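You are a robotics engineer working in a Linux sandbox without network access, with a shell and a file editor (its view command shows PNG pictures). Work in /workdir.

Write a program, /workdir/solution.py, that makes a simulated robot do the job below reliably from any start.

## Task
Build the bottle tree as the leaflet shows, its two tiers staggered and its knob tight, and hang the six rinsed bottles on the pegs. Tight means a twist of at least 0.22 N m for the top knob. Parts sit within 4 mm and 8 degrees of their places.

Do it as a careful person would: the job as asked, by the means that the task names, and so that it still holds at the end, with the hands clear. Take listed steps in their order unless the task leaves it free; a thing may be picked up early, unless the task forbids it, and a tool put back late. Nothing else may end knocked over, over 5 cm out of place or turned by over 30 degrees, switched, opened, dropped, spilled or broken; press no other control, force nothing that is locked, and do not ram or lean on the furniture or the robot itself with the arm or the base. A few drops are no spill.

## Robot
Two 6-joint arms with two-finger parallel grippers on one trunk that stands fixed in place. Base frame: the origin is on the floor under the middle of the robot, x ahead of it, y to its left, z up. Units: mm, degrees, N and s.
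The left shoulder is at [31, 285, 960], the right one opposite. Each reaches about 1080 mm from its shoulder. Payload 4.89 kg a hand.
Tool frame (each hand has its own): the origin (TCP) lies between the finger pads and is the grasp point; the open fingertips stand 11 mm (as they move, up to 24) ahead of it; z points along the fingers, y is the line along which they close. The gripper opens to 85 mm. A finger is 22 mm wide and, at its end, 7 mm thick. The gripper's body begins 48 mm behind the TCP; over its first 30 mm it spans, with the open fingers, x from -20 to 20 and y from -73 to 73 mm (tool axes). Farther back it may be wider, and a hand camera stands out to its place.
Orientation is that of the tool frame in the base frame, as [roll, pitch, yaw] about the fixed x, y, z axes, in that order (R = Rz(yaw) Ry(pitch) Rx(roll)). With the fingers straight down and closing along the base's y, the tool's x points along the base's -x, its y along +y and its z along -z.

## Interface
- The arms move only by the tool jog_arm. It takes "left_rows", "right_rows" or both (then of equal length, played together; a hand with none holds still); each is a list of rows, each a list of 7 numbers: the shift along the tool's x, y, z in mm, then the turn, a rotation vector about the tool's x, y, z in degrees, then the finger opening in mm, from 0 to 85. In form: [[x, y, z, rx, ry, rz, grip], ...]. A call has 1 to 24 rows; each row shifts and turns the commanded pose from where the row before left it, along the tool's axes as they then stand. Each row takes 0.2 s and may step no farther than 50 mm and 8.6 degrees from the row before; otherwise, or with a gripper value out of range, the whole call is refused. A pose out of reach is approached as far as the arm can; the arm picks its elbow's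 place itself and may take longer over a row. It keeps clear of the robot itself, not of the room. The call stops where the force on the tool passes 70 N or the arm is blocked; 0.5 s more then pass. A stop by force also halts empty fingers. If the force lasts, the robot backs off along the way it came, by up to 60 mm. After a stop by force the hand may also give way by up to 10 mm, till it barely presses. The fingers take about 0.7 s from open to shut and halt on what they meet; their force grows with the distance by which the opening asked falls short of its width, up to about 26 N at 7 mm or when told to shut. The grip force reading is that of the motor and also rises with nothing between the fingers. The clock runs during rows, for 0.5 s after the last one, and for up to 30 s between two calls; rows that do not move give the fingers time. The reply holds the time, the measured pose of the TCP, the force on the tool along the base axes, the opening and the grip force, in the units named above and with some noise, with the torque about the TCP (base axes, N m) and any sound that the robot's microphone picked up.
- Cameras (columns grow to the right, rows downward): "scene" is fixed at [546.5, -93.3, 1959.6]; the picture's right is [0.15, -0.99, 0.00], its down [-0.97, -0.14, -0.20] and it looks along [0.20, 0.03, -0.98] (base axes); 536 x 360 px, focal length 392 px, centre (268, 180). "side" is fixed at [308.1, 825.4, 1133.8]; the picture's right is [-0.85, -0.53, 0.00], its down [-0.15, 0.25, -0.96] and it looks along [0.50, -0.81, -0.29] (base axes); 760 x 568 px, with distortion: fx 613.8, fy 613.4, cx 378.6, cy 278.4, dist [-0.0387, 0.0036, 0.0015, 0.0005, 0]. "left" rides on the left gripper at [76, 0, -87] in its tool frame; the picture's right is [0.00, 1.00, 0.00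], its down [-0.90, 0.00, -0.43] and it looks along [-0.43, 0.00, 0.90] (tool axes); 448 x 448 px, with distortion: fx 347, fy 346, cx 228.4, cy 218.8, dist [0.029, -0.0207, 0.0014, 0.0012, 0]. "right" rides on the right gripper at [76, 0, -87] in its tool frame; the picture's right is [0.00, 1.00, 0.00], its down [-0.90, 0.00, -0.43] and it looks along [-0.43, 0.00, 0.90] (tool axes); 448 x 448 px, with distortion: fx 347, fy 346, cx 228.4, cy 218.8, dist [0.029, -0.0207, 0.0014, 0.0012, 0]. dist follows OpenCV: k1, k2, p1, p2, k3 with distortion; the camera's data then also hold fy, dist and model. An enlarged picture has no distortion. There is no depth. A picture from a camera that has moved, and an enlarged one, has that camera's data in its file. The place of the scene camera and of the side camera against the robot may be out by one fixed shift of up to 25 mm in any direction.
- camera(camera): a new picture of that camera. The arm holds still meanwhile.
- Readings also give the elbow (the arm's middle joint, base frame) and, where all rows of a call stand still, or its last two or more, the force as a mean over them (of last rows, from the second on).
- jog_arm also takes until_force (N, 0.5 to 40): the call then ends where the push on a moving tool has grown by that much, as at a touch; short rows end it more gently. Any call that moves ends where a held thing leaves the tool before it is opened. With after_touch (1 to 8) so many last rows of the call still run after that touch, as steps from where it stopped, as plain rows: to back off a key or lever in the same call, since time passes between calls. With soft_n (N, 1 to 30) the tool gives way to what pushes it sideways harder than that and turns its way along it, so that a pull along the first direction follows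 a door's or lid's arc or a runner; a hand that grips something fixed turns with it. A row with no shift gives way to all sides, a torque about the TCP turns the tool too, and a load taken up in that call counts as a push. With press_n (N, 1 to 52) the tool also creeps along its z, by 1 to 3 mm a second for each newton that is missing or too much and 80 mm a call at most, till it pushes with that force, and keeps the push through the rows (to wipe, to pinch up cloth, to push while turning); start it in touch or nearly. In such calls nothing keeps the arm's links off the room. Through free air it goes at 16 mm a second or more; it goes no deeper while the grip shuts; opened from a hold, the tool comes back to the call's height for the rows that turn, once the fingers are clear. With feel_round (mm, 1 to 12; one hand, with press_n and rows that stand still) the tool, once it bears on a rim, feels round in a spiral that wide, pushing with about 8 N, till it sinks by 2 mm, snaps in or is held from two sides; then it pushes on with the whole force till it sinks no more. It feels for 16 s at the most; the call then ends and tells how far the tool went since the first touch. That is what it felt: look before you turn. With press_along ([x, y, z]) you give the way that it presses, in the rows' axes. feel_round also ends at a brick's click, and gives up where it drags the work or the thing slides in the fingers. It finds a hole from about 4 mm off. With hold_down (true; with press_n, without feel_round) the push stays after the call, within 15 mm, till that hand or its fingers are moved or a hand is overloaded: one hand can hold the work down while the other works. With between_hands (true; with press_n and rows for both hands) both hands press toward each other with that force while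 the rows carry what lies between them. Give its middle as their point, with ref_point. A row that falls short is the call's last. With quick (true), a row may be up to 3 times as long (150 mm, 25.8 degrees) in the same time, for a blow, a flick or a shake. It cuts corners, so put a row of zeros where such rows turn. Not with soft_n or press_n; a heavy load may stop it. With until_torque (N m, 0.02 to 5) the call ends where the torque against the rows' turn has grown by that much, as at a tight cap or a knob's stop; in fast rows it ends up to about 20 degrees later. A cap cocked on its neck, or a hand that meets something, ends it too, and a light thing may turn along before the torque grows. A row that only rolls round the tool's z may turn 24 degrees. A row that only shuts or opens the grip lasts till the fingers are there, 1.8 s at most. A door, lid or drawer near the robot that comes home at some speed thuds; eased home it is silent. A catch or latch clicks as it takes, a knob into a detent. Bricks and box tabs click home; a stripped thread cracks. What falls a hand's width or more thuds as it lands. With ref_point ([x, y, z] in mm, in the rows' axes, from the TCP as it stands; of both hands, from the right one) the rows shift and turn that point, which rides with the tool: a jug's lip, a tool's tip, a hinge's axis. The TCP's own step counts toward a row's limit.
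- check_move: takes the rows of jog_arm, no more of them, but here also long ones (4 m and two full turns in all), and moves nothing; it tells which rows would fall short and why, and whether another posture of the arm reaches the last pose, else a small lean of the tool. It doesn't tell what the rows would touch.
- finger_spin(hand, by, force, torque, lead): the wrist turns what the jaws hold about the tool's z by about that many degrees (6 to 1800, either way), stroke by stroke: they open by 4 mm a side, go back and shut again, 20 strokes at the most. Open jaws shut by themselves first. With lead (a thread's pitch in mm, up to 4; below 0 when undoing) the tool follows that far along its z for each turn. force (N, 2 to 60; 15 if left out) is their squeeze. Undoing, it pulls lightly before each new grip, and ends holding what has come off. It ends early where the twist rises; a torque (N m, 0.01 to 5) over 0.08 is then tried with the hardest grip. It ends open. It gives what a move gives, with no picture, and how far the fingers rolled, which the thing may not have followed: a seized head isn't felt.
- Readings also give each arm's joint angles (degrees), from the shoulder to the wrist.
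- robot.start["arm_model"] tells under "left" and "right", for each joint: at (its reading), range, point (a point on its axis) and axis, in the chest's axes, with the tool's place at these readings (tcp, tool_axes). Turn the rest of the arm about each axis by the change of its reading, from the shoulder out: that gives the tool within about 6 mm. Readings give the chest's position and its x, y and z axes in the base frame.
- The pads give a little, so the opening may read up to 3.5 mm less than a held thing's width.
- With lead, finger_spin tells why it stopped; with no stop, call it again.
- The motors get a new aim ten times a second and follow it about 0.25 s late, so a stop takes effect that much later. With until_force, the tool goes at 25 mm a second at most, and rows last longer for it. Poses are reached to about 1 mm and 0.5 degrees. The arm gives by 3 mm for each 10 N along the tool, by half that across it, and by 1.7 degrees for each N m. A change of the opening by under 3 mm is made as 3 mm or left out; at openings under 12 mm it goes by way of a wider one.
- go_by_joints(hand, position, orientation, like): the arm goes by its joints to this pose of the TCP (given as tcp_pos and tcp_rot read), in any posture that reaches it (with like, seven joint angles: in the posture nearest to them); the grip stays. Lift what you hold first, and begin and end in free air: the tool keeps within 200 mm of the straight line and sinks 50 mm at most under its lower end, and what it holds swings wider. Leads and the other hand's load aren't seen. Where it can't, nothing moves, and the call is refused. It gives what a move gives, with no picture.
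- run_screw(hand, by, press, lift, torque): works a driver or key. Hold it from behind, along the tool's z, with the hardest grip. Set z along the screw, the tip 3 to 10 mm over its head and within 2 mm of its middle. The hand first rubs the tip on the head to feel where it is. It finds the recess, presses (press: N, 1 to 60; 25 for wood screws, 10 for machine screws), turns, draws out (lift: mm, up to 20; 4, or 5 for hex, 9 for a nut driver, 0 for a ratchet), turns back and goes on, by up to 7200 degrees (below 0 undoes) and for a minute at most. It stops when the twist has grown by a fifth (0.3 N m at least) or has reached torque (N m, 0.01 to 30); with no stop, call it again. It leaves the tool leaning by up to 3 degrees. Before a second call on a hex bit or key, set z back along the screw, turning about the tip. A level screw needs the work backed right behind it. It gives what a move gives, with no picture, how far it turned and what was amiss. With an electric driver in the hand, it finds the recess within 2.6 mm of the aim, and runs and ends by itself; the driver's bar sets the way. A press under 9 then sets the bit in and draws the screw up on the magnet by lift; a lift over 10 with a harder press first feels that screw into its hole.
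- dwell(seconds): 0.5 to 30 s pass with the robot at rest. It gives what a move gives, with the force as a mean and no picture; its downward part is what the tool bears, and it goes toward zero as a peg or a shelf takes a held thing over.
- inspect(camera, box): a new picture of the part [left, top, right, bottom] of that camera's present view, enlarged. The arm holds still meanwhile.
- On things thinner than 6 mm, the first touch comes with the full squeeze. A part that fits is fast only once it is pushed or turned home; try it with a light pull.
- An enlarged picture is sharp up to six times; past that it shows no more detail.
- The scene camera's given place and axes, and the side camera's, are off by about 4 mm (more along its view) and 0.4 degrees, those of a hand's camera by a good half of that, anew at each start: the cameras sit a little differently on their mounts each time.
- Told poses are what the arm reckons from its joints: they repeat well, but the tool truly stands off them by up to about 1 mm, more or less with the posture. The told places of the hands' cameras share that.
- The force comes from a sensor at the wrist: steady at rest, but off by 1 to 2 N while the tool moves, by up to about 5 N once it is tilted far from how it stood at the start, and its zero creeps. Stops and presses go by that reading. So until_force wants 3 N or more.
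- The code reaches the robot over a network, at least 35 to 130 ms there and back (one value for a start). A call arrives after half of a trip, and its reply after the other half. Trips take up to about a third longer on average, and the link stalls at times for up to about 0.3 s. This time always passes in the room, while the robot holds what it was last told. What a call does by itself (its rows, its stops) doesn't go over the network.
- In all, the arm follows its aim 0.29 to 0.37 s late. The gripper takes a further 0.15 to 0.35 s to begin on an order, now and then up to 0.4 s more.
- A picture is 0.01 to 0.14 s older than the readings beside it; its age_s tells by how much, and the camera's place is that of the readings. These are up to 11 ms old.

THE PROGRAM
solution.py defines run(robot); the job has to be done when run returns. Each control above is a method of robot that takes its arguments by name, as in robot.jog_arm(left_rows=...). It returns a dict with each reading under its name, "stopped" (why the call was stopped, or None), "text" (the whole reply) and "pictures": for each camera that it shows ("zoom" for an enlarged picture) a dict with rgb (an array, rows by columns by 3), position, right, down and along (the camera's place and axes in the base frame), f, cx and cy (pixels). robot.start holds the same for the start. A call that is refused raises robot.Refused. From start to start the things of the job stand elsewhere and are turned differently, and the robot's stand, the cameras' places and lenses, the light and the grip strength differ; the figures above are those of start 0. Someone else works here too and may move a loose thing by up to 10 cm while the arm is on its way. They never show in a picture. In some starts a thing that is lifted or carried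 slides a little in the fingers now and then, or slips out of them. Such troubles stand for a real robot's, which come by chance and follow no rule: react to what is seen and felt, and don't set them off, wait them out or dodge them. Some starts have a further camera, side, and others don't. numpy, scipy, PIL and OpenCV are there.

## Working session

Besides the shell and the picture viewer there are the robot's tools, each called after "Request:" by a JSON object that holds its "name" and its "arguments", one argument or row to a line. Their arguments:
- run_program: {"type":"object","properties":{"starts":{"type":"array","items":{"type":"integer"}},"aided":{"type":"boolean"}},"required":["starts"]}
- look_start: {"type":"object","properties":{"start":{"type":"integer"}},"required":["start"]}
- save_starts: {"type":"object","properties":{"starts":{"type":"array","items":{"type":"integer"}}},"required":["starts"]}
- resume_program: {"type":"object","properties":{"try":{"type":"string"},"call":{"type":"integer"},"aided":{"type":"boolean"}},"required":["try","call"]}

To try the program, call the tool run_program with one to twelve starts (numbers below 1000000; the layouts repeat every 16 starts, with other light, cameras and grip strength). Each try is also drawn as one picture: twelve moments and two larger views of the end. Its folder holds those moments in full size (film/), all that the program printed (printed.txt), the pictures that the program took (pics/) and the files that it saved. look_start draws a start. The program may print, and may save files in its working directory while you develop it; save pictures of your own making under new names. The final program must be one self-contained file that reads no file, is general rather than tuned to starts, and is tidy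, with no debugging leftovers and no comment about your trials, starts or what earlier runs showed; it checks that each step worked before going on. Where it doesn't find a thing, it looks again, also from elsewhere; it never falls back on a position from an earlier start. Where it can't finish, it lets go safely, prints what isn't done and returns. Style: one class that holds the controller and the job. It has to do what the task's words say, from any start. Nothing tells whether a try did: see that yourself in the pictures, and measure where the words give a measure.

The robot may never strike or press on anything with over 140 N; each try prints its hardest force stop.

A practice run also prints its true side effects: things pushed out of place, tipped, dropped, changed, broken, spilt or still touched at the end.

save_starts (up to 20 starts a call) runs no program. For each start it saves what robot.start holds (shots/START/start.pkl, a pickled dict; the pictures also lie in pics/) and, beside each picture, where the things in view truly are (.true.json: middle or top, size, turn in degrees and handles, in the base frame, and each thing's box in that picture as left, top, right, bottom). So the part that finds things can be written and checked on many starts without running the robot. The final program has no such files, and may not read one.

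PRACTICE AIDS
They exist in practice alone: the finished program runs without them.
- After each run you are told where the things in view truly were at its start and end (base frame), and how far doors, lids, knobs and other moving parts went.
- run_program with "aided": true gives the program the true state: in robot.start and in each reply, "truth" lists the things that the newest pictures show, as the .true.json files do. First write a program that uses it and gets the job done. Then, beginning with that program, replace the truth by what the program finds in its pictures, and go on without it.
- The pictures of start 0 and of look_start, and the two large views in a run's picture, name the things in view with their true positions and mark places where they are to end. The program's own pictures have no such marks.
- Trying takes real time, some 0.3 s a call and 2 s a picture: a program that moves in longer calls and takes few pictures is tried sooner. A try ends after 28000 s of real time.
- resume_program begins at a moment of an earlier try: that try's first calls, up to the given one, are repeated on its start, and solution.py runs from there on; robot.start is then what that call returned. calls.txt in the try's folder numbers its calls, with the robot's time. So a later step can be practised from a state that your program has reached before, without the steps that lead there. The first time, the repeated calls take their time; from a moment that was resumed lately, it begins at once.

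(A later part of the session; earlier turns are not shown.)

```bash
cd /workdir; ls; ls dev; wc -l dev/main.py; sed -n 1,330p dev/main.py
```

```text
dev
lay.py
pics
runs
shots
solution.py
start0
b1.py
b2.py
cov.py
e1.py
e2.py
e3.py
e3h.py
e4.py
e5.py
e6.py
e7.py
ed.py
explore_lib.py
f1.py
f2.py
f3.py
f4.py
f5.py
g1.py
h_cal.py
h_full.py
hook.py
k0.py
kin.py
main.py
main_v1.py
main_v2.py
mk.sh
mont.py
par_base.pkl
par_tier.pkl
par_tier2.pkl
plan0.py
plot.py
replay.py
rf.py
shapefit.py
st.py
stats.py
t0.py
t2.py
1172 dev/main.py
"""Builds the bottle tree, tightens its knob and hangs the six bottles on its pegs.

Things are found in the scene camera's picture and measured by fitting their outlines to
enlarged pictures. Poses are 4 x 4 matrices in the base frame; units are mm, degrees and N.
A part's own z runs along its bore, so every part goes home along -z of its seat.
"""
from contextlib import suppress
from itertools import product
from types import SimpleNamespace as Record

import cv2
import numpy as np
from numpy.linalg import inv, norm
from scipy.ndimage import gaussian_filter, gaussian_filter1d, map_coordinates, maximum_filter
from scipy.spatial.transform import Rotation

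X, Y, Z = np.eye(3)
SIDE = {"left": 1, "right": -1}
OTHER = {"left": "right", "right": "left"}
UPPER_ARM, FOREARM, WRIST_ACROSS, WRIST_ALONG, TOOL_LENGTH = 425.0, 392.0, 134.0, 100.0, 242.2
JOINT_RANGE = np.array([[-165, -90, 0, -62, 14, -171], [165, 108, 160, 268, 166, 171]])
WORK_AREA = np.array([[560, -680], [1300, 680]])
WORK_MIDDLE = np.array([880.0, 0.0, 740.0])

STACK = (("sleeve", 22), ("tier", 62), ("sleeve", 98), ("tier", 138), ("knob", 174))
POST_TOP, STUD_TOP, KNOB_START, PITCH = 173.3, 188, 183, 1.5
PEG_LENGTH, CRADLE_TOP = 78, 12
ENTRY_GAP, BACK_OFF, LIFT = 12, 60, 70
BEARING_TWIST = 0.12
TIGHT_TWISTS = (0.48, 0.35, 0.33, 0.31, 0.29)  # N m: the first felt once, or the second twice, and so on
ATTEMPTS = 5


# ---------------------------------------------------------------- geometry

def unit(vector):
    return vector / (norm(vector, axis=-1, keepdims=True) + 1e-12)


def pose(shift=(0, 0, 0), turn=(0, 0, 0)):
    """Poses from shifts and rotation vectors."""
    shift, turn = np.broadcast_arrays(shift, turn)
    result = np.zeros(shift.shape[:-1] + (4, 4))
    rotation = Rotation.from_rotvec(np.radians(turn).reshape(-1, 3)).as_matrix()
    result[..., :3, :3] = rotation.reshape(shift.shape[:-1] + (3, 3))
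    result[..., :3, 3] = shift
    result[..., 3, 3] = 1
    return result


def spin(angles):
    return pose(turn=np.multiply.outer(angles, Z))


def rise(heights):
    return pose(np.multiply.outer(heights, Z))


def offset(start, end):
    """Shift and rotation vector that lead from one pose to another, in the first one's axes."""
    step = inv(start) @ end
    return step[..., :3, 3], Rotation.from_matrix(step[..., :3, :3]).as_rotvec(degrees=True)


def angle(first, second):
    return np.degrees(np.arccos(np.clip(first @ second, -1, 1)))


def transform(at, points):
    return points @ np.swapaxes(at[..., :3, :3], -1, -2) + at[..., None, :3, 3]


def move_balls(at, balls):
    """Balls are rows of x, y, z and radius."""
    return np.c_[transform(at, balls[:, :3]), balls[:, 3]]


def rod(length, radius, at=np.eye(4), ring=0):
    """A cylinder along z of a pose; with ring, a tube of that radius and half that wall."""
    return [*at[:3, 3], *at[:3, 2], length, radius, ring]


def move_rods(at, rods):
    return np.c_[transform(at, rods[:, :3]), rods[:, 3:6] @ at[:3, :3].T, rods[:, 6:]]


def rod_distance(points, rods):
    """Signed distance from points to the nearest rod."""
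    points, rods = points.astype(np.float32), rods.astype(np.float32)
    start, axis, (length, radius, ring) = rods[:, :3], rods[:, 3:6], rods[:, 6:].T
    along = points @ axis.T - (start * axis).sum(1)
    square = (points ** 2).sum(-1)[..., None] - 2 * points @ start.T + (start ** 2).sum(1)
    radial = abs(np.sqrt(np.maximum(square - along ** 2, 0)) - ring) - radius
    axial = abs(along - length / 2) - length / 2
    outside = np.sqrt(np.maximum(radial, 0) ** 2 + np.maximum(axial, 0) ** 2)
    return (outside + np.minimum(np.maximum(radial, axial), 0)).min(-1)


# ---------------------------------------------------------------- the arms

def shoulder(hand):
    return np.array([60.0, 420.0 * SIDE[hand], 960.0])


def arm_plane(heading):
    cos, sin = np.cos(heading), np.sin(heading)
    return np.stack([cos, sin, 0 * cos], -1), np.stack([-sin, cos, 0 * cos], -1)


def solve_arm(hand, tool):
    """Joint angles for tool poses, and the reserve (about mm) to the limits of the arm."""
    side, x, z = SIDE[hand], tool[..., :3, 0], tool[..., :3, 2]
    wrist = tool[..., :3, 3] - TOOL_LENGTH * z - shoulder(hand)
    heading = np.arctan2(wrist[..., 1], wrist[..., 0]) + side * np.arcsin(
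        np.minimum(WRIST_ACROSS / norm(wrist[..., :2], axis=-1), 1))
    ahead, across = arm_plane(heading)
    link = unit(np.cross(z, across))
    end = wrist - WRIST_ALONG * link
    out, up = (end * ahead).sum(-1), end[..., 2]
    stretch = np.hypot(out, up)
    bend = np.arccos(np.clip(
        (stretch ** 2 - UPPER_ARM ** 2 - FOREARM ** 2) / (2 * UPPER_ARM * FOREARM), -1, 1))
    lift = np.arctan2(out, up) - np.arctan2(FOREARM * np.sin(bend), UPPER_ARM + FOREARM * np.cos(bend))
    nod = lift + bend - np.arctan2((link * ahead).sum(-1), link[..., 2]) + np.pi / 2
    swing = np.arccos(np.clip(-side * (z * across).sum(-1), -1, 1))
    roll = np.arctan2(side * (np.cross(link, x) * z).sum(-1), -(x * link).sum(-1))
    joints = np.degrees(np.stack([-side * heading, lift, bend, nod, swing, roll], -1))
    joints[..., 3] = (joints[..., 3] + 77) % 360 - 77
    room = 2 * np.minimum(joints - JOINT_RANGE[0] + [0, 0, 90, 0, 0, 0], JOINT_RANGE[1] - joints)
    return joints, np.minimum(room.min(-1), UPPER_ARM + FOREARM - 2 - stretch)


def place_arm(hand, joints):
    """Tool poses for joint angles, and the centres of balls that cover forearm and wrist."""
    side = SIDE[hand]
    turn, lift, bend, nod, swing, roll = np.moveaxis(np.radians(joints), -1, 0)[..., None]
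    ahead, across = arm_plane(-side * turn[..., 0])
    upper, fore, link = (np.sin(a) * ahead + np.cos(a) * Z
                         for a in (lift, lift + bend, lift + bend - nod + np.pi / 2))
    elbow = shoulder(hand) + UPPER_ARM * upper
    end = elbow + FOREARM * fore
    corner = end - WRIST_ACROSS * side * across
    z = np.sin(swing) * np.cross(across, link) - side * np.cos(swing) * across
    x = side * np.sin(roll) * np.cross(z, link) - np.cos(roll) * link
    tool = pose(corner + WRIST_ALONG * link + TOOL_LENGTH * z)
    tool[..., :3, :3] = np.stack([x, np.cross(z, x), z], -1)
    centres = [elbow + FOREARM * fore * part for part in (0.25, 0.4, 0.55, 0.7, 0.85, 1)]
    centres += [(end + corner) / 2, corner - 20 * link, corner + 45 * link]
    return tool, np.stack(centres, -2)


ARM_RADIUS = 55


def hand_balls(opening):
    """Balls that cover a hand, in its tool frame."""
    pad, tip = opening / 2, 22 - 11 * (opening / 85) ** 3
    knuckle, joint = np.array([pad + 26, tip - 52]), np.array([58 + opening / 14, -72 - opening / 4])
    link, root = np.array([pad + 6, tip - 44]), np.array([13, -82])
    half = [(x, pad + 3.5, tip - 4, 4) for x in (-7, 0, 7)]
    half += [(x, pad + 6.5, tip - back, 7) for x in (-4.5, 4.5) for back in (13, 22, 31, 40)]
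    half += [(x, pad + 16, tip - 48, 9) for x in (-6, 6)]
    half += [(0, *point, 14) for point in np.linspace(knuckle, joint, 4)]
    half += [(x, *point, 9) for x in (-11, 11) for point in np.linspace(link, root, 5)[1:4]]
    half += [(0, 14, -71, 19), (0, 26, -90, 20), (-45, 8, -96, 14), (-45, 8, -115, 14), (80, 8, -103, 20)]
    middle = [(55, 0, -117, 9), (0, 0, -128, 43), (0, 0, -160, 45), (0, 0, -195, 47), (0, 0, -250, 55)]
    return np.r_[half, np.multiply(half, [1, -1, 1, 1]), middle]


def leaning(lean, flip=0):
    """A tool pose that points down z of a frame, leaning towards its x, with y level."""
    return pose(turn=(180 - lean) * Y) @ spin(flip)


# ---------------------------------------------------------------- the things

def lathe(*profile, corners=40, at=np.eye(4)):
    """The corners of a convex turned piece with a profile of (radius, height) pairs."""
    rim = spin(np.arange(corners) * 360 / corners)[:, :3, 0]
    return transform(at, np.concatenate([radius * rim + height * Z for radius, height in profile]))


def make_kind(colour, groups, rods, middle, blob, haze=0, marks=None, **more):
    """A kind of thing: groups of convex pieces that share an outline, and rods for its bulk.

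    Marks are the outlines that show once it is mounted; haze is how unsharp its outline is.
    """
    rods = np.array(rods, float)
    balls = []
    for *start, ax, ay, az, length, radius, ring in rods:
        if not ring and radius < 2 * length:
            inset = min(radius, length / 2)
            for along in np.linspace(inset, length - inset, int(np.ceil(length / radius))):
                balls.append([*(start + along * np.array([ax, ay, az])), radius])
    size = norm(np.concatenate(groups[0]) - middle * Z, axis=1).max()
    return Record(colour=colour, groups=groups, rods=rods, balls=np.array(balls),
                  middle=middle * Z, size=size, blob=blob, haze=haze, marks=marks or groups, **more)


def make_grasps(along, leans, depth, rolls=(0,), at=np.eye(4)):
    """Grasps across a round piece along z of a pose. Each list starts with the best choice."""
    tools, grips, costs = [], [], []
    for height, lean, roll, flip in product(along, leans, rolls, (0, 180)):
        grip = at @ pose(height * Z, roll * Z)
        grips.append(grip)
        tools.append(grip @ leaning(lean, flip) @ rise(depth))
        costs.append(abs(height - along[0]) / 12 + abs(lean - leans[0]) / 15 + flip / 180
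                     + abs(roll) / 30)
    return Record(tools=np.array(tools), grips=np.array(grips), costs=np.array(costs))


def make_kinds():
    collar = pose((50, 0, 34), 38 * Y)
    pegs = spin([0, 120, 240]) @ collar
    under = transform(collar, np.array([[9, 0, -4.4], [-9, 0, -4.4]]))
    fin = np.array([[18, 0, 0], [34, 0, 0], [18, 0, 30], *under])
    fin = np.r_[fin + 6 * Y, fin - 6 * Y]
    tier = [lathe((21.8, 0), (21.8, 36))]
    for turn, peg in zip(spin([0, 120, 240]), pegs):
        tier += [lathe((6.5, 0), (6.5, PEG_LENGTH - 5), (3.5, PEG_LENGTH), corners=20, at=peg),
                 lathe((14, -4.4), (14, 0), corners=24, at=peg), transform(turn, fin)]
    hexagon = dict(corners=6, at=spin(30))
    chamfer = (12.7, POST_TOP - 7), (9.25, POST_TOP)
    post = [lathe((12.7, 22), *chamfer, **hexagon),
            lathe((4.9, POST_TOP), (4.9, STUD_TOP - 1), (4.2, STUD_TOP), corners=20)]
    bottle = [lathe((11.3, 0.5), (13, 2), (13, 11.5)), lathe((11.3, 1), (11.3, 42)),
              lathe((11.3, 42), (14.3, 56)),
              lathe((14.3, 56), (22.4, 71), (25.6, 85), (25.6, 186), (24.5, 189))]
    upright = np.eye(4)[None]
    around = spin(np.arange(0, 360, 15))
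    return pegs, {
        "base": make_kind(
            "pale", [[lathe((119.8, 2), (125, 28), corners=72)], post, [lathe(*chamfer, **hexagon)]],
            [rod(28, 3, ring=122), rod(8, 122), rod(22, 30), rod(POST_TOP, 12.7), rod(STUD_TOP, 5)],
            middle=25, blob=70, rests=upright),
        "sleeve": make_kind(
            "pale", [[lathe((20, 0), (20, 40))]], [rod(40, 20)], middle=25, blob=13, count=2,
            marks=[[lathe((13.8, 40))]], rests=upright, turns=around, width=40, opening=64,
            grasps=make_grasps((25,), (50, 45, 55, 60), 0)),
        "tier": make_kind(
            "red", [tier],
            [rod(36, 22)] + [rod(PEG_LENGTH, 6.5, peg) for peg in pegs]
            + [rod(30, 14, peg @ rise(-30)) for peg in pegs],
            middle=30, blob=20, count=2,
            rests=spin(np.arange(0, 120, 5)), turns=spin([0, 120, 240]), width=13, opening=40,
            grasps=make_grasps((45,), (0, 15, -15, 30, -30, 45, -45), 0,
                               range(-90, 91, 15), collar)),
        "knob": make_kind(
            "red", [[lathe((19.8, 0), (19.8, 25.6), (18, 27.8), (13.5, 30.4), (8.5, 32), (2, 32.8))]],
            [rod(33, 20)], middle=25, blob=13, count=1,
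            rests=upright, turns=around, width=40, opening=64,
            grasps=make_grasps((26,), (30, 20, 40, 50), 0)),
        "bottle": make_kind(
            "green", [bottle], [rod(60, 14), rod(20, 22, rise(55)), rod(120, 27, rise(70))],
            middle=112, blob=22, haze=1.3, count=6,
            rests=rise(32) @ spin(np.arange(0, 360, 6)) @ pose(turn=-90 * Y),
            turns=around, width=54, opening=70,
            grasps=make_grasps((112, 100, 124, 90, 135), (75, 90, 60, 105, 45, 120, 30), -5)),
    }


PEGS, KINDS = make_kinds()


def make_thing(name, at):
    return Record(name=name, kind=KINDS[name], pose=at)


def middle_of(thing):
    return transform(thing.pose, thing.kind.middle[None])[0]


# ---------------------------------------------------------------- pictures

def colour_level(colour, rgb):
    """How far pixels have a colour: about 0 on the table and 1 on a thing of that colour."""
    r, g, b = np.moveaxis(rgb, -1, 0)
    if colour == "red":
        level = ((r - g) / (r + g + 15) - 0.1) / 0.4
    elif colour == "green":
        level = ((g - r) / (g + r + 15) + (2 * g - r - b) / (2 * g + r + b + 30)) / 0.3
    else:
        level = ((b - g) / (b + g + 15) + 0.25 - np.maximum((r - g) / (r + g + 15) - 0.2, 0)) / 0.2
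    return np.clip(level, -0.1, 1.3)


def camera_pose(picture):
    at = pose(picture["position"])
    axes = np.stack([picture["right"], picture["down"], picture["along"]], 1)
    at[:3, :3] = Rotation.from_matrix(axes).as_matrix()
    return at


def project(shot, points):
    """Pixels and depths of points."""
    local = (points - shot.pose[:3, 3]) @ shot.pose[:3, :3]
    return shot.f * local[:, :2] / local[:, 2:] + shot.centre, local[:, 2]


def silhouette(shot, things, corner=(0, 0), size=None):
    """A mask of the pixels that things cover, in the whole picture or a square part of it."""
    mask = np.zeros((size, size) if size else shot.rgb.shape[:2], np.uint8)
    for thing in things:
        for piece in thing.kind.groups[0]:
            pixels, depth = project(shot, transform(thing.pose, piece))
            if depth.min() > 15:
                hull = cv2.convexHull(np.round((pixels - corner) * 8).astype(np.int32))
                cv2.fillConvexPoly(mask, hull, 1, shift=3)
    return mask


def group_outline(shot, pieces, spacing=5):
    """Points on the common outline of convex pieces, with outward normals in the picture."""
    hulls = []
    for piece in pieces:
        pixels, depth = project(shot, piece)
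        if depth.min() > 15:
            order = cv2.convexHull(pixels.astype(np.float32), returnPoints=False)[:, 0]
            sides = np.roll(pixels[order], -1, 0) - pixels[order]
            hulls.append(Record(corners=piece[order], pixels=pixels[order], lengths=norm(sides, axis=1),
                                normals=unit(sides[:, ::-1] * [1, -1])))
    points, normals = [np.zeros((0, 3))], [np.zeros((0, 2))]
    for hull in hulls:
        ends = np.cumsum(hull.lengths)
        along = np.arange(spacing / 2, ends[-1], spacing)
        side = np.searchsorted(ends, along)
        rest = ((ends[side] - along) / hull.lengths[side])[:, None]
        point = hull.corners[side] * rest + np.roll(hull.corners, -1, 0)[side] * (1 - rest)
        pixel, normal = project(shot, point)[0], hull.normals[side]
        keep = ((pixel > 5) & (pixel < np.subtract(shot.rgb.shape[1::-1], 6))).all(1)
```

```bash
cd /workdir; sed -n 330,640p dev/main.py
```

```text
        keep = ((pixel > 5) & (pixel < np.subtract(shot.rgb.shape[1::-1], 6))).all(1)
        for other in hulls:
            if other is not hull:
                beyond = (pixel + 2 * normal) @ other.normals.T - (other.pixels * other.normals).sum(1)
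                keep &= beyond.max(1) > 1
        points.append(point[keep])
        normals.append(normal[keep])
    return np.concatenate(points), np.concatenate(normals)


def outline(shot, thing, others):
    """The part of a thing's outline that nothing hides and that borders on another colour."""
    found = [group_outline(shot, [transform(thing.pose, piece) for piece in group])
             for group in thing.kind.groups]
    points, normals = (np.concatenate(part) for part in zip(*found))
    balls = np.concatenate([shot.arms, *(move_balls(other.pose, other.kind.balls) for other in others)])
    rays, centres, radii = points - shot.pose[:3, 3], balls[:, :3] - shot.pose[:3, 3], balls[:, 3]
    along = unit(rays) @ centres.T
    nearest = np.minimum(along, norm(rays, axis=1)[:, None])
    gap = (centres ** 2).sum(1) - 2 * along * nearest + nearest ** 2
    seen = ~((gap < (radii + 1) ** 2) & (along > radii)).any(1)
    if thing.kind.colour != "pale":
        alike = silhouette(shot, [other for other in others if other.kind.colour == thing.kind.colour])
        column, row = (project(shot, points)[0] + 3 * normals).astype(int).T
        seen &= alike[row, column] == 0
    return points[seen], normals[seen]


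def find_edges(shot, colour, pixels, normals, reach):
    """Distances along the normals to where a thing of that colour ends, and where one was found."""
    steps = np.arange(-reach - 3, reach + 3.1, 0.5)
    line = pixels[:, None] + steps[:, None] * normals[:, None]
    rgb = np.stack([map_coordinates(plane, [line[..., 1], line[..., 0]], order=1, mode="nearest")
                    for plane in np.moveaxis(shot.rgb, -1, 0)], -1)
    level = colour_level(colour, rgb)
    if colour == "green":
        # Glass fades out towards its outline and has bright spots: its outermost tint counts.
        tint = 2 * np.minimum(gaussian_filter1d(level, 1.5, axis=1), 0.35)
        level = np.maximum.accumulate(tint[:, ::-1], axis=1)[:, ::-1]
    strength = -6 * gaussian_filter1d(level, 2, axis=1, order=1)
    change = strength if colour == "green" else norm(gaussian_filter1d(rgb, 1.6, axis=1, order=1), axis=2)
    if colour == "pale":
        strength = np.maximum(strength, 0) + 20 * change / (norm(rgb, axis=2) + 60)
    rows = np.arange(len(pixels))
    rough = (strength * np.exp(-0.5 * (steps / reach) ** 2) * (abs(steps) <= reach)).argmax(1)
    near = abs(np.arange(len(steps)) - rough[:, None]) <= 3
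    best = np.clip((change * near).argmax(1), 1, len(steps) - 2)
    before, peak, after = (change[rows, best + shift] for shift in (-1, 0, 1))
    fraction = np.clip(0.5 * (before - after) / (before - 2 * peak + after - 1e-6), -1, 1)
    return steps[best] + 0.5 * fraction, strength[rows, rough] > 0.25


def leverage(frame, points, pull):
    """Change of the residuals with a shift and a turn of the points about a frame."""
    axes = frame[:3, :3]
    return np.c_[pull @ axes, np.radians(np.cross(points - frame[:3, 3], pull)) @ axes]


def body(things, frame, spread, riders=()):
    """Things that move as one in a fit, by about that spread in the axes of the frame."""
    starts = [(thing, thing.pose) for thing in (*things, *riders)]
    return Record(things=things, frame=frame, spread=spread, starts=starts)


def fit_outlines(shots, bodies, everything, reaches, cameras=()):
    """Moves the bodies, and the mounts of the cameras given, till outlines and edges agree.

    Each body is told how many points of its outline were in view and which share lay on an edge.
    """
    blocks = [*bodies, *shots, *cameras]
    slots = {id(block): slice(6 * i, 6 * i + 6) for i, block in enumerate(blocks)}
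    stiffness = np.concatenate([block.spread for block in blocks]) ** -2.0
    state = np.zeros(len(stiffness))
    mounts = {id(camera): camera.error for camera in cameras}

    def moved(block):
        return pose(*state[slots[id(block)]].reshape(2, 3))

    def settle():
        for camera in cameras:
            camera.error = mounts[id(camera)] @ moved(camera)
        for shot in shots:
            shot.pose = shot.told @ shot.camera.error @ moved(shot)
        for part in bodies:
            for thing, start in part.starts:
                thing.pose = part.frame @ moved(part) @ inv(part.frame) @ start

    for reach in reaches:
        settle()
        slopes, misses = [np.zeros((0, len(state)))], [np.zeros(0)]
        for part in bodies:
            part.seen, matched = 0, 0
            for shot, thing in product(shots, part.things):
                points, normals = outline(shot, thing, [other for other in everything if other is not thing])
                if not len(points):
                    continue
                pixels, depth = project(shot, points)
                scale = shot.f / np.median(depth)
                window = np.clip(max(reach, 2 * thing.kind.haze) * scale, 2.5, 45)
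                miss, found = find_edges(shot, thing.kind.colour, pixels, normals, window)
                part.seen += len(points)
                matched += (found & (abs(miss) < max(1.2, max(0.6, thing.kind.haze) * scale))).sum()
                slant = ((pixels - shot.centre) * normals).sum(1)
                pull = np.c_[shot.f * normals, -slant] / depth[:, None] @ shot.pose[:3, :3].T
                slope = np.zeros((len(points), len(state)))
                slope[:, slots[id(part)]] = leverage(part.frame, points, pull)
                for block in (shot, shot.camera):
                    if id(block) in slots:
                        slope[:, slots[id(block)]] = -leverage(shot.pose, points, pull)
                slopes.append(slope[found] / (0.4 * window))
                misses.append(miss[found] / (0.4 * window))
            part.support = matched / max(part.seen, 1)
        slope, miss = np.concatenate(slopes), np.concatenate(misses)
        step = np.zeros(len(state))
        for _ in range(6):
            weight = 0.5 / (1 + (miss - slope @ step) ** 2) ** 2
            normal = slope.T @ (slope * weight[:, None]) + np.diag(stiffness)
            step = np.linalg.solve(normal, slope.T @ (weight * miss) - stiffness * state)
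        state += step
    settle()
    for part in bodies:
        part.shift = state[slots[id(part)]][:3]


def on_plane(shot, pixel, height):
    ray = shot.pose[:3, :3] @ np.append((pixel - shot.centre) / shot.f, 1)
    return shot.pose[:3, 3] + ray * (height - shot.pose[2, 3]) / min(ray[2], -1e-3)


def search(shot, name, table, known):
    """Places where a thing of that name may lie on the table, the likeliest first."""
    kind = KINDS[name]
    level = colour_level(kind.colour, shot.rgb)
    alike = [thing for thing in known if thing.kind.colour == kind.colour]
    level[cv2.dilate(silhouette(shot, alike), np.ones((5, 5))) > 0] = 0
    scale = shot.f / norm(on_plane(shot, shot.centre, table) - shot.pose[:3, 3])
    blobs = gaussian_filter(level, kind.blob * scale) - gaussian_filter(level, 2.5 * kind.blob * scale)
    peaks = np.argwhere((blobs == maximum_filter(blobs, int(2 * kind.blob * scale) + 1)) & (blobs > 0.08))
    half, play = int((7 * kind.blob + 20) * scale), int(1.5 * kind.blob * scale) + 2
    padded = np.pad(level, half + play)
    band = np.ones((2 * int(5 * scale + 1.5) + 1,) * 2)
    found = []
    for row, column in sorted(peaks, key=lambda peak: -blobs[tuple(peak)]):
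        seed = np.array([column, row])
        spot = on_plane(shot, seed, table + 30)
        if len(found) > 15 or not ((spot[:2] > WORK_AREA[0]) & (spot[:2] < WORK_AREA[1])).all():
            continue
        patch = padded[row:row + 2 * (half + play) + 1, column:column + 2 * (half + play) + 1]
        options = []
        for rest in rise(table) @ kind.rests:
            middle = transform(rest, kind.middle[None])[0]
            thing = make_thing(name, pose(on_plane(shot, seed, middle[2]) - middle) @ rest)
            inside = silhouette(shot, [thing], seed - half, 2 * half + 1)
            ring = cv2.dilate(inside, band) - inside
            template = inside / max(inside.sum(), 1) - ring / max(ring.sum(), 1)
            _, score, _, best = cv2.minMaxLoc(
                cv2.matchTemplate(patch, template.astype(np.float32), cv2.TM_CCORR))
            thing.pose = pose(on_plane(shot, seed + best - play, middle[2]) - middle) @ rest
            options.append((score, thing))
        found.append(max(options, key=lambda option: option[0]))
    return [thing for score, thing in sorted(found, key=lambda option: -option[0])[:10] if score > 0.15]


# ---------------------------------------------------------------- the job

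class BottleTree:
    """The controller and the job. A step that fails raises RuntimeError and is tried again."""

    def __init__(self, robot):
        self.robot = robot
        self.readings = robot.start
        self.opening = dict.fromkeys(SIDE, 85.0)
        self.cameras = {}
        for name in ("scene", *SIDE):
            picture = robot.start["pictures"][name]
            carrier = self.tool(name) if name in SIDE else np.eye(4)
            self.cameras[name] = Record(
                mount=inv(carrier) @ camera_pose(picture), error=np.eye(4), f=picture["f"],
                centre=np.array([picture["cx"], picture["cy"]]),
                size=np.array(picture["rgb"].shape[1::-1]),
                spread=np.repeat((2.5, 0.3) if name in SIDE else (12, 0.5), 3))
        self.table = WORK_MIDDLE[2]
        self.base = None
        self.mounted, self.loose, self.bumps = [], [], []
        self.held = None
        self.tight = False

    # ------------------------------------------------------------ moving

    def tool(self, hand):
        at = pose(self.readings[hand + "_tcp_pos"])
        at[:3, :3] = Rotation.from_euler("xyz", self.readings[hand + "_tcp_rot"], degrees=True).as_matrix()
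        return at

    def force(self, hand):
        return np.array(self.readings[hand + "_wrist_force"])

    def follow(self, hand, path, **options):
        """Goes along poses, the first being the present one. False if the robot stopped it."""
        rows = np.c_[(*offset(path[:-1], path[1:]), np.full(len(path) - 1, self.opening[hand]))].tolist()
        for first in range(0, len(rows), 24):
            try:
                self.readings = self.robot.jog_arm(**{hand + "_rows": rows[first:first + 24]}, **options)
            except self.robot.Refused as refusal:
                raise RuntimeError(f"a move was refused: {refusal}") from refusal
            if self.readings["stopped"]:
                return False
        return True

    def line(self, hand, target, step=40, **options):
        start = self.tool(hand)
        shift, turn = offset(start, target)
        parts = np.linspace(0, 1, int(max(norm(shift) / step, norm(turn) / 8)) + 2)[:, None]
        return self.follow(hand, start @ pose(parts * shift, parts * turn), **options)

    def settle(self, hand, target, slack=0.7):
        """Ends a move in free air at its target."""
        for _ in range(2):
            shift, turn = offset(self.tool(hand), target)
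            if norm(shift) < slack and norm(turn) < slack:
                return
            self.require(self.line(hand, target))

    def grip(self, hand, opening):
        self.opening[hand] = float(opening)
        self.follow(hand, np.array([self.tool(hand)] * 2))

    def require(self, went):
        if not went:
            raise RuntimeError(self.readings["stopped"])

    def things(self):
        return [thing for thing in (self.base, *self.mounted, *self.loose) if thing]

    def arm_balls(self, hand):
        tool = self.tool(hand)
        centres = place_arm(hand, solve_arm(hand, tool)[0])[1]
        return np.r_[move_balls(tool, hand_balls(self.readings[hand + "_opening"])),
                     np.c_[centres, np.full(len(centres), ARM_RADIUS)]]

    def obstacles(self, hand):
        other = self.tool(OTHER[hand])
        rods = [move_rods(thing.pose, thing.kind.rods) for thing in self.things()]
        return np.concatenate([*rods, [rod(420, 130, other @ rise(-380)), *self.bumps]])

    def clearance(self, hand, joints, balls, rods, floor):
        """Least distance from the arm, with these balls on its tool, to rods, floor and forearm."""
        tool, arm = place_arm(hand, joints)
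        carried = transform(tool, balls[:, :3])
        centres = np.concatenate([carried, arm], -2)
        radii = np.r_[balls[:, 3], np.full(arm.shape[-2], ARM_RADIUS)]
        room = np.minimum(rod_distance(centres, rods), centres[..., 2] - floor) - radii
        far = balls[:, 2] > -200
        own = norm(carried[..., far, None, :] - arm[..., None, :6, :], axis=-1).min(-1)
        return np.minimum(room.min(-1), (own - balls[far, 3] - ARM_RADIUS).min(-1))

    def strain(self, hand, stations, rods, floor):
        """A cost for each choice of stations (tool poses, opening); infinite if one is barred."""
        solved = [solve_arm(hand, tools) for tools, _ in stations]
        reserve = np.min([reserve for _, reserve in solved], 0)
        cost = np.where(reserve > 0, 40 * np.exp(-np.maximum(reserve, 0) / 15), np.inf)
        for (joints, _), (_, opening) in zip(solved, stations):
            free = np.isfinite(cost)
            if free.any():
                room = self.clearance(hand, joints[free], hand_balls(opening), rods, floor)
                cost[free] += np.where(room > 1, 15 * np.exp(-np.maximum(room, 0) / 5), np.inf)
        return cost + abs(solved[0][0][..., 4] - 90) / 60 + abs(solved[0][0][..., 5]) / 120

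    def joint_path(self, hand, start, end, step, turn):
        """Joint angles from start to end, with tool poses no farther apart than step and turn."""
        shifts, turns = offset(*(place_arm(hand, np.linspace(start, end, 13))[0][part]
                                 for part in (slice(0, -1), slice(1, None))))
        count = 12.2 * max(norm(shifts, axis=1).max() / step, norm(turns, axis=1).max() / turn)
        return np.linspace(start, end, int(count) + 2)

    def travel(self, hand, target):
        """Goes to a pose by the cheapest free way over two raised via poses."""
        balls = hand_balls(self.opening[hand])
        if self.held and self.held.hand == hand:
            balls = np.r_[balls, move_balls(self.held.hold, self.held.thing.kind.balls)]
        rods = self.obstacles(hand)

        def vias(at):
            home = unit((shoulder(hand) - at[:3, 3]) * (X + Y))
            poses = np.array([pose(up * Z + back * home) @ at for up, back in (
                (0, 0), (60, 0), (140, 0), (240, 0), (60, 70), (150, 150), (260, 260))])
            joints, reserve = solve_arm(hand, poses)
            return [joints[0], *joints[1:][reserve[1:] > 5]]

        def cost(start, end):
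            if start is end:
                return 0
            path = self.joint_path(hand, start, end, 20, 6)
            room = self.clearance(hand, path, balls, rods, self.table)
            low = place_arm(hand, path)[0][:, 2, 3] < self.table + 170
            if room[1:].min() < min(0, room[0] - 1):
                return np.inf
            return 5 + (1 + 30 * np.exp(-room / 14) + 2 * low).sum()

        firsts, lasts = vias(self.tool(hand)), vias(target)
        leave = [cost(firsts[0], via) for via in firsts]
        arrive = [cost(via, lasts[0]) for via in lasts]
        total, i, j = min((leave[i] + cost(firsts[i], lasts[j]) + arrive[j], i, j)
                          for i, j in product(range(len(firsts)), range(len(lasts))))
        if not np.isfinite(total):
            raise RuntimeError(f"no free way for the {hand} hand")
        for start, end in ((firsts[0], firsts[i]), (firsts[i], lasts[j]), (lasts[j], lasts[0])):
            if start is not end:
                present = solve_arm(hand, self.tool(hand))[0]
                self.require(self.follow(hand, place_arm(hand, self.joint_path(hand, present, end, 45, 8))[0]))
        shift, turn = offset(self.tool(hand), target)
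```

```bash
cd /workdir; sed -n 640,1000p dev/main.py
```

```text
        shift, turn = offset(self.tool(hand), target)
        if norm(shift) > 15 or norm(turn) > 6:
            raise RuntimeError(f"the {hand} hand fell short")

    def aim(self, hand, eye, target, roll=0):
        """The tool pose that puts a hand's camera at eye, looking at target."""
        sight = unit(target - eye)
        heading = np.degrees(np.arctan2(sight[1], sight[0]))
        camera = pose(eye) @ spin(heading) @ leaning(angle(sight, -Z), 90 + roll)
        return camera @ inv(self.cameras[hand].mount)

    def park(self):
        """Both hands go where they hide nothing from the scene camera and can watch the tree."""
        for hand in sorted(SIDE, key=lambda name: -self.tool(name)[0, 3]):
            eye = np.array([390, 400 * SIDE[hand], 1130])
            target = self.aim(hand, eye, WORK_MIDDLE + 120 * Z)
            shift, turn = offset(self.tool(hand), target)
            if norm(shift) > 15 or norm(turn) > 6:
                self.travel(hand, target)

    # ------------------------------------------------------------ looking

    def take(self, name, target=None, radius=None):
        """An undistorted picture, enlarged to a ball about the target if one is given."""
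        camera = self.cameras[name]
        middle, half = camera.size / 2, camera.size / 2
        if target is not None:
            carrier = self.tool(name) if name in SIDE else np.eye(4)
            local = transform(inv(carrier @ camera.mount @ camera.error), target[None])[0]
            depth = max(local[2], 1)
            half = half * np.clip(camera.f * radius / depth / half[1], 1 / 6, 1)
            middle = np.clip(camera.centre + camera.f * local[:2] / depth, half, camera.size - half)
        box = np.round(np.r_[middle - half, middle + half]).astype(int).tolist()
        picture = self.robot.inspect(camera=name, box=box)["pictures"]["zoom"]
        told = camera_pose(picture)
        return Record(
            camera=camera, rgb=picture["rgb"].astype(np.float32), f=picture["f"],
            centre=np.array([picture["cx"], picture["cy"]]) - 0.5, told=told, pose=told @ camera.error,
            arms=np.concatenate([self.arm_balls(hand) for hand in SIDE]),
            spread=np.repeat((0.5, 0.06) if name in SIDE else (0.2, 0.02), 3))

    def fit(self, shots, bodies, reaches=(8, 5, 3, 2, 1.2), cameras=()):
        everything = self.things() + ([self.held.thing] if self.held else [])
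        fit_outlines(shots, bodies, everything, reaches, cameras)

    def tree_body(self, spread=(3, 3, 0.5, 0.1, 0.1, 0.3)):
        parts = [thing for thing in self.mounted if thing.name != "bottle"]
        return body([self.base, *parts], self.base.pose, spread, self.mounted)

    def move_tree(self, at):
        step = at @ inv(self.base.pose)
        for thing in (self.base, *self.mounted):
            thing.pose = step @ thing.pose

    def resting_body(self, thing, spread=(8, 8, 2, 0.5, 0.5, 6)):
        return body([thing], pose(middle_of(thing)), spread)

    def lookouts(self):
        """Cameras that overlook the table: the scene camera first, then the hands, moved over it."""
        self.park()
        yield "scene"
        for hand, x in product(SIDE, (950, 720)):
            eye = np.array([x - 330, 280 * SIDE[hand], 1280])
            self.travel(hand, self.aim(hand, eye, np.array([x, 200 * SIDE[hand], self.table])))
            yield hand
            self.park()

    def find_base(self):
        for camera in self.lookouts():
            shot = self.take(camera)
            for thing in search(shot, "base", self.table, []):
                found = self.resting_body(thing, (15, 15, 3, 0.1, 0.1, 0.1))
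                fit_outlines([shot], [found], [], (20, 12, 8, 5))
                if found.support > 0.6:
                    self.base = self.base or thing
                    self.move_tree(pose(thing.pose[:3, 3] - self.base.pose[:3, 3]) @ self.base.pose)
                    self.park()
                    return
        raise RuntimeError("the base is not to be seen")

    def views_of_base(self, hand):
        """Takes a hand's camera round the base. Gives whole views and close ones of the post's top."""
        centre, rods = self.base.pose[:3, 3], self.obstacles(hand)
        home = unit((shoulder(hand) - centre) * (X + Y))
        whole, close = [self.take(hand, centre + 80 * Z, 190)], []
        for turn, slope, roll, distance, height in (
                (-60, 78, 0, 270, 130), (0, 20, 0, 350, 70), (60, 78, 0, 270, 130), (0, 58, -150, 330, 100)):
            for share in (1, 0.8, 0.6):
                sight = transform(spin(share * turn * SIDE[hand]), home[None])[0]
                eye = height * Z + distance * (np.sin(np.radians(slope)) * sight + np.cos(np.radians(slope)) * Z)
                target = self.aim(hand, centre + eye, centre + height * Z, share * roll * SIDE[hand])
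                if self.strain(hand, [(target[None], 85)], rods, self.table + 105)[0] < 30:
                    self.travel(hand, target)
                    whole.append(self.take(hand))
                    close.append(self.take(hand, centre + 165 * Z, 35))
                    break
        self.park()
        return whole, close

    def calibrate(self):
        """Measures the base from several sides, and with it how the cameras sit on their mounts."""
        self.find_base()
        shots, details = [self.take("scene", middle_of(self.base), 200)], []
        for hand in SIDE:
            whole, close = self.views_of_base(hand)
            shots += whole
            details += close
        cameras = list(self.cameras.values())
        self.fit(shots, [self.tree_body((20, 20, 5, 0.05, 0.05, 0.1))], (35, 25, 15, 8, 4, 2), cameras)
        options = []
        for start in self.base.pose @ spin(np.arange(-60, 60, 15)):
            self.move_tree(start)
            tree = self.tree_body((1, 1, 1, 0.05, 0.05, 8))
            self.fit(details, [tree], (4, 2, 1.2, 0.8, 0.5))
            options.append((tree.support, self.base.pose))
        self.move_tree(max(options, key=lambda option: option[0])[1])
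        tree = self.tree_body((3, 3, 3, 0.05, 0.05, 3))
        self.fit(shots + details, [tree], (2, 1.2, 0.8, 0.8), cameras)
        if tree.support < 0.5:
            raise RuntimeError("the base could not be measured")
        self.table = self.base.pose[2, 3]

    def track(self):
        """Follows the tree where it has been shifted or turned."""
        self.park()
        shots = [self.take(camera, self.base.pose[:3, 3] + 90 * Z, 190) for camera in self.cameras]
        tree = self.tree_body((8, 8, 0.5, 0.05, 0.05, 8))
        self.fit(shots, [tree], (16, 10, 6, 3, 2, 1.2))
        if tree.support < 0.6:
            self.calibrate()

    def missing(self, name):
        known = sum(thing.name == name for thing in self.things())
        return KINDS[name].count - known

    def confirm(self, camera, thing):
        """Whether an enlarged picture shows a loose thing about where it is thought to be."""
        found = self.resting_body(thing, (6, 6, 0.3, 0.1, 0.1, 5))
        self.fit([self.take(camera, middle_of(thing), thing.kind.size + 20)], [found], (10, 7, 4, 2))
        return found.support > 0.65 and found.seen > 15

    def find_loose(self, camera):
        """Follows the loose things that are known and searches for the others."""
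        shot = self.take(camera)
        for thing in list(self.loose):
            start, found = thing.pose, self.resting_body(thing, (3, 3, 0.3, 0.1, 0.1, 2))
            self.fit([shot], [found], (6, 4))
            thing.pose = start
            still = found.support > 0.75 and norm(found.shift) < 4
            if found.seen > 5 and not still and not self.confirm(camera, thing):
                self.forget(thing)
        for name in ("tier", "bottle", "knob", "sleeve"):
            for thing in search(shot, name, self.table, self.things()) if self.missing(name) else []:
                apart = all(norm(middle_of(thing) - middle_of(other)) > 35 for other in self.loose)
                if apart and self.missing(name) and self.confirm(camera, thing):
                    self.loose.append(thing)

    def forget(self, thing):
        self.loose = [other for other in self.loose if other is not thing]

    def survey(self, name):
        """Brings the loose things up to date; looks from elsewhere till one of that name is seen."""
        for camera in self.lookouts():
            self.find_loose(camera)
            if any(thing.name == name for thing in self.loose):
                self.park()
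                return
        raise RuntimeError(f"no {name} is to be seen")

    # ------------------------------------------------------------ planning

    def entry_height(self, name, seat):
        """How far along its bore a part stands off its seat before it goes on."""
        if name == "bottle":
            return PEG_LENGTH + ENTRY_GAP
        return self.table + STUD_TOP + ENTRY_GAP - seat[2, 3]

    def plan(self, hand, thing, seat):
        """The cheapest grasp with which a hand can take a thing and put it on a seat."""
        kind, rods = thing.kind, self.obstacles(hand)
        tools = kind.turns @ kind.grasps.tools[:, None]
        take, put = thing.pose @ tools, seat @ tools
        floor = self.table + (CRADLE_TOP if thing.name == "bottle" else 0)
        if thing.name != "bottle":
            cradles = [pose((other.pose @ rise(135))[:3, 3] * (X + Y) + self.table * Z)
                       for other in self.loose if other.name == "bottle"]
            rods = np.r_[rods, np.reshape([rod(CRADLE_TOP, 60, at) for at in cradles], (-1, 9))]
        others = rods[(rods[:, None] != move_rods(thing.pose, kind.rods)).any(-1).all(-1)]
        taking = self.strain(hand, [(take, kind.opening), (take @ rise(-BACK_OFF), kind.opening)], rods, floor)
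        taking += self.strain(hand, [(take, kind.width), (rise(LIFT) @ take, kind.width)], others, floor)
        entry = self.entry_height(thing.name, seat)
        stations = [(seat @ rise(height) @ tools, kind.width) for height in np.linspace(entry, 0, 4)]
        stations += [(put @ rise(back), kind.width + 14) for back in (0, -BACK_OFF / 2, -BACK_OFF)]
        putting = self.strain(hand, stations, others, self.table)
        costs = kind.grasps.costs + taking.min(1) + putting.min(1)
        best = costs.argmin()
        return Record(cost=costs[best], hand=hand, thing=thing, hold=inv(kind.grasps.tools[best]),
                      grip=kind.grasps.grips[best], take_turn=kind.turns[taking[best].argmin()],
                      put_turn=kind.turns[putting[best].argmin()])

    def best_plan(self, name, seat, hands):
        """The best plan over the loose things of that name, each taken by the nearer hand."""
        things = [thing for thing in self.loose if thing.name == name]
        for choices in (hands, SIDE):
            plans = []
            for hand in choices:
                near = sorted(things, key=lambda thing: norm(middle_of(thing) - shoulder(hand)))
                own = [thing for thing in near if SIDE[hand] * (middle_of(thing)[1] - seat[1, 3]) > -150]
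                plans += [self.plan(hand, thing, seat) for thing in (own if choices is hands else near)[:2]]
            plans = [plan for plan in plans if np.isfinite(plan.cost)]
            if plans:
                return min(plans, key=lambda plan: plan.cost)
        raise RuntimeError(f"no hand can bring a {name} to its place")

    # ------------------------------------------------------------ handling

    def holds(self, hand, thing):
        return abs(self.readings[hand + "_opening"] - thing.kind.width + 1) < 5

    def check_hold(self):
        if not self.holds(self.held.hand, self.held.thing):
            raise RuntimeError(f"the {self.held.hand} hand does not hold the {self.held.thing.name}")

    def pick(self, plan):
        hand, thing = plan.hand, plan.thing
        thing.pose = thing.pose @ plan.take_turn
        self.opening[hand] = float(thing.kind.opening)
        self.travel(hand, thing.pose @ inv(plan.hold) @ rise(-BACK_OFF))
        shot = self.take(hand, middle_of(thing), thing.kind.size + 25)
        shot.spread = shot.spread / 10
        found = self.resting_body(thing, (8, 8, 0.3, 0.3, 0.3, 6))
        self.fit([shot], [found], (10, 7, 4, 2, 1.2))
        if found.support < 0.55:
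            self.forget(thing)
            raise RuntimeError(f"the {thing.name} is no longer where it was")
        grasp = thing.pose @ inv(plan.hold)
        self.settle(hand, grasp @ rise(-BACK_OFF))
        if not self.line(hand, grasp, 10, until_force=7):
            for side in (-1, 1):
                fingertip = pose((-11, side * (thing.kind.opening / 2 + 4), 14), 90 * Y)
                self.bumps.append(rod(22, 2, self.tool(hand) @ fingertip))
            self.line(hand, grasp @ rise(-BACK_OFF), 20)
            raise RuntimeError(f"the {hand} hand met something on its way to the {thing.name}")
        self.settle(hand, grasp)
        plan.hold, plan.origin = inv(self.tool(hand)) @ thing.pose, thing.pose
        self.grip(hand, max(thing.kind.width - 12, 0))
        self.held, self.bumps = plan, []
        self.forget(thing)
        self.check_hold()
        self.require(self.line(hand, rise(LIFT) @ grasp, 20))
        self.check_hold()

    def measure_hold(self, carrier, seat):
        """Measures the held thing against what it is to go on. Gives the seat as it now stands."""
        plan, before = self.held, carrier.pose
        hand, thing = plan.hand, plan.thing
        tool = self.tool(hand)
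        thing.pose = tool @ plan.hold
        shots = [self.take(hand), self.take(OTHER[hand], thing.pose[:3, 3], thing.kind.size + 45),
                 self.take("scene", thing.pose[:3, 3], 150)]
        shots[0].spread = shots[0].spread / 10
        for shot in shots[1:]:
            shot.spread = np.repeat((1, 0.1), 3)
        held = body([thing], thing.pose @ plan.grip, (3, 0.7, 4, 1, 5, 4))
        tree = self.tree_body() if carrier is self.base else body([carrier], before, (2, 2, 1, 0.5, 0.5, 2))
        for reaches in ((8, 5, 3, 2, 1.2), (30, 22, 16, 12, 8, 5, 3, 2, 1.2)):
            self.fit(shots, [held, tree], reaches)
            if held.support > 0.6 and tree.support > 0.6:
                plan.hold = inv(tool) @ thing.pose
                return carrier.pose @ inv(before) @ seat
            held.spread = np.multiply(held.spread, 3)
        raise RuntimeError(f"the {thing.name} or its place is not seen as it should be")

    def slide(self, seat, height, step):
        """Moves the held thing along its bore to a height over its seat. Gives the height reached."""
        hand, hold = self.held.hand, self.held.hold
        for _ in range(3):
            went = self.line(hand, seat @ rise(height) @ inv(hold), step, until_force=6)
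            self.check_hold()
            push = (self.force(hand) - self.held.free_force) @ seat[:3, 2]
            if went or push > 5:
                break
        return (inv(seat) @ self.tool(hand) @ hold)[2, 3]

    def feel_in(self, seat):
        """Feels round for the hole and presses the held thing in. Gives the height reached."""
        hand, tool = self.held.hand, self.tool(self.held.hand)
        down = -(inv(tool) @ seat)[:3, 2]
        self.follow(hand, np.array([tool] * 3), press_n=8, feel_round=2.5, press_along=down.tolist())
        self.check_hold()
        return (inv(seat) @ self.tool(hand) @ self.held.hold)[2, 3]

    def put(self, carrier, seat):
        """Carries the held thing to its seat, slides it home and lets go."""
        plan = self.held
        hand, name = plan.hand, plan.thing.name
        seat = seat @ plan.put_turn
        entry = self.entry_height(name, seat)
        inside = max(entry - ENTRY_GAP - (16 if name == "bottle" else 32), 3)
        self.travel(hand, seat @ rise(entry) @ inv(plan.hold))
        for _ in range(ATTEMPTS):
            self.check_hold()
            self.settle(hand, seat @ rise(entry) @ inv(plan.hold))
            seat = self.measure_hold(carrier, seat)
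            target = seat @ rise(entry) @ inv(plan.hold)
            shift, turn = offset(self.tool(hand), target)
            if norm(shift) > 4 or norm(turn) > 3:
                continue
            self.settle(hand, target)
            plan.free_force = self.force(hand)
            for height, step in ((inside, 3), (3, 10), (-1.5, 1.5)):
                reached = self.slide(seat, height, step)
                if reached > height + 3:
                    break
            if name == "knob" and reached > 2:
                reached = self.feel_in(seat)
            if reached < 3:
                self.held = None
                self.grip(hand, plan.thing.kind.width + 14)
                self.line(hand, self.tool(hand) @ rise(-BACK_OFF), 20)
                return
            self.require(self.line(hand, seat @ rise(entry) @ inv(plan.hold), 10))
        raise RuntimeError(f"the {name} does not go on")

    def let_go(self):
        """Sets a held thing down, if it can where it was taken, and frees the hand."""
        plan = self.held
        if not plan:
            return
        hand, thing = plan.hand, plan.thing
        if self.holds(hand, thing):
            with suppress(RuntimeError):
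                self.travel(hand, rise(LIFT) @ plan.origin @ inv(plan.hold))
            height = (self.tool(hand) @ plan.hold)[2, 3] - plan.origin[2, 3]
            self.line(hand, rise(-height - 8) @ self.tool(hand), 4, until_force=5)
            thing.pose = self.tool(hand) @ plan.hold
            self.loose.append(thing)
        self.held = None
        self.grip(hand, thing.kind.opening)
        self.line(hand, self.tool(hand) @ rise(-BACK_OFF), 20, until_force=10)

    def in_place(self, thing, slack=4):
        """Whether a mounted thing is seen where it is thought to be; if so, its pose is refined."""
        self.park()
        seat, kind = thing.pose, thing.kind
        shots = [self.take(camera, middle_of(thing), kind.size + 30) for camera in self.cameras]
        found = body([thing], seat, (1.5, 1.5, slack, 4, 4, 4))
        thing.kind = Record(**{**vars(kind), "groups": kind.marks})
        self.fit(shots, [found])
        thing.kind = kind
        if found.support > 0.5 and abs(found.shift[2]) < slack and angle(seat[:3, 2], thing.pose[:3, 2]) < 8:
            return True
        thing.pose = seat
        return False

    def mount(self, name, carrier, place, hands=tuple(SIDE)):
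        """Brings a loose thing to a place on its carrier, and makes sure that it is there."""
        for _ in range(ATTEMPTS):
            felt_home = False
            try:
                self.survey(name)
```

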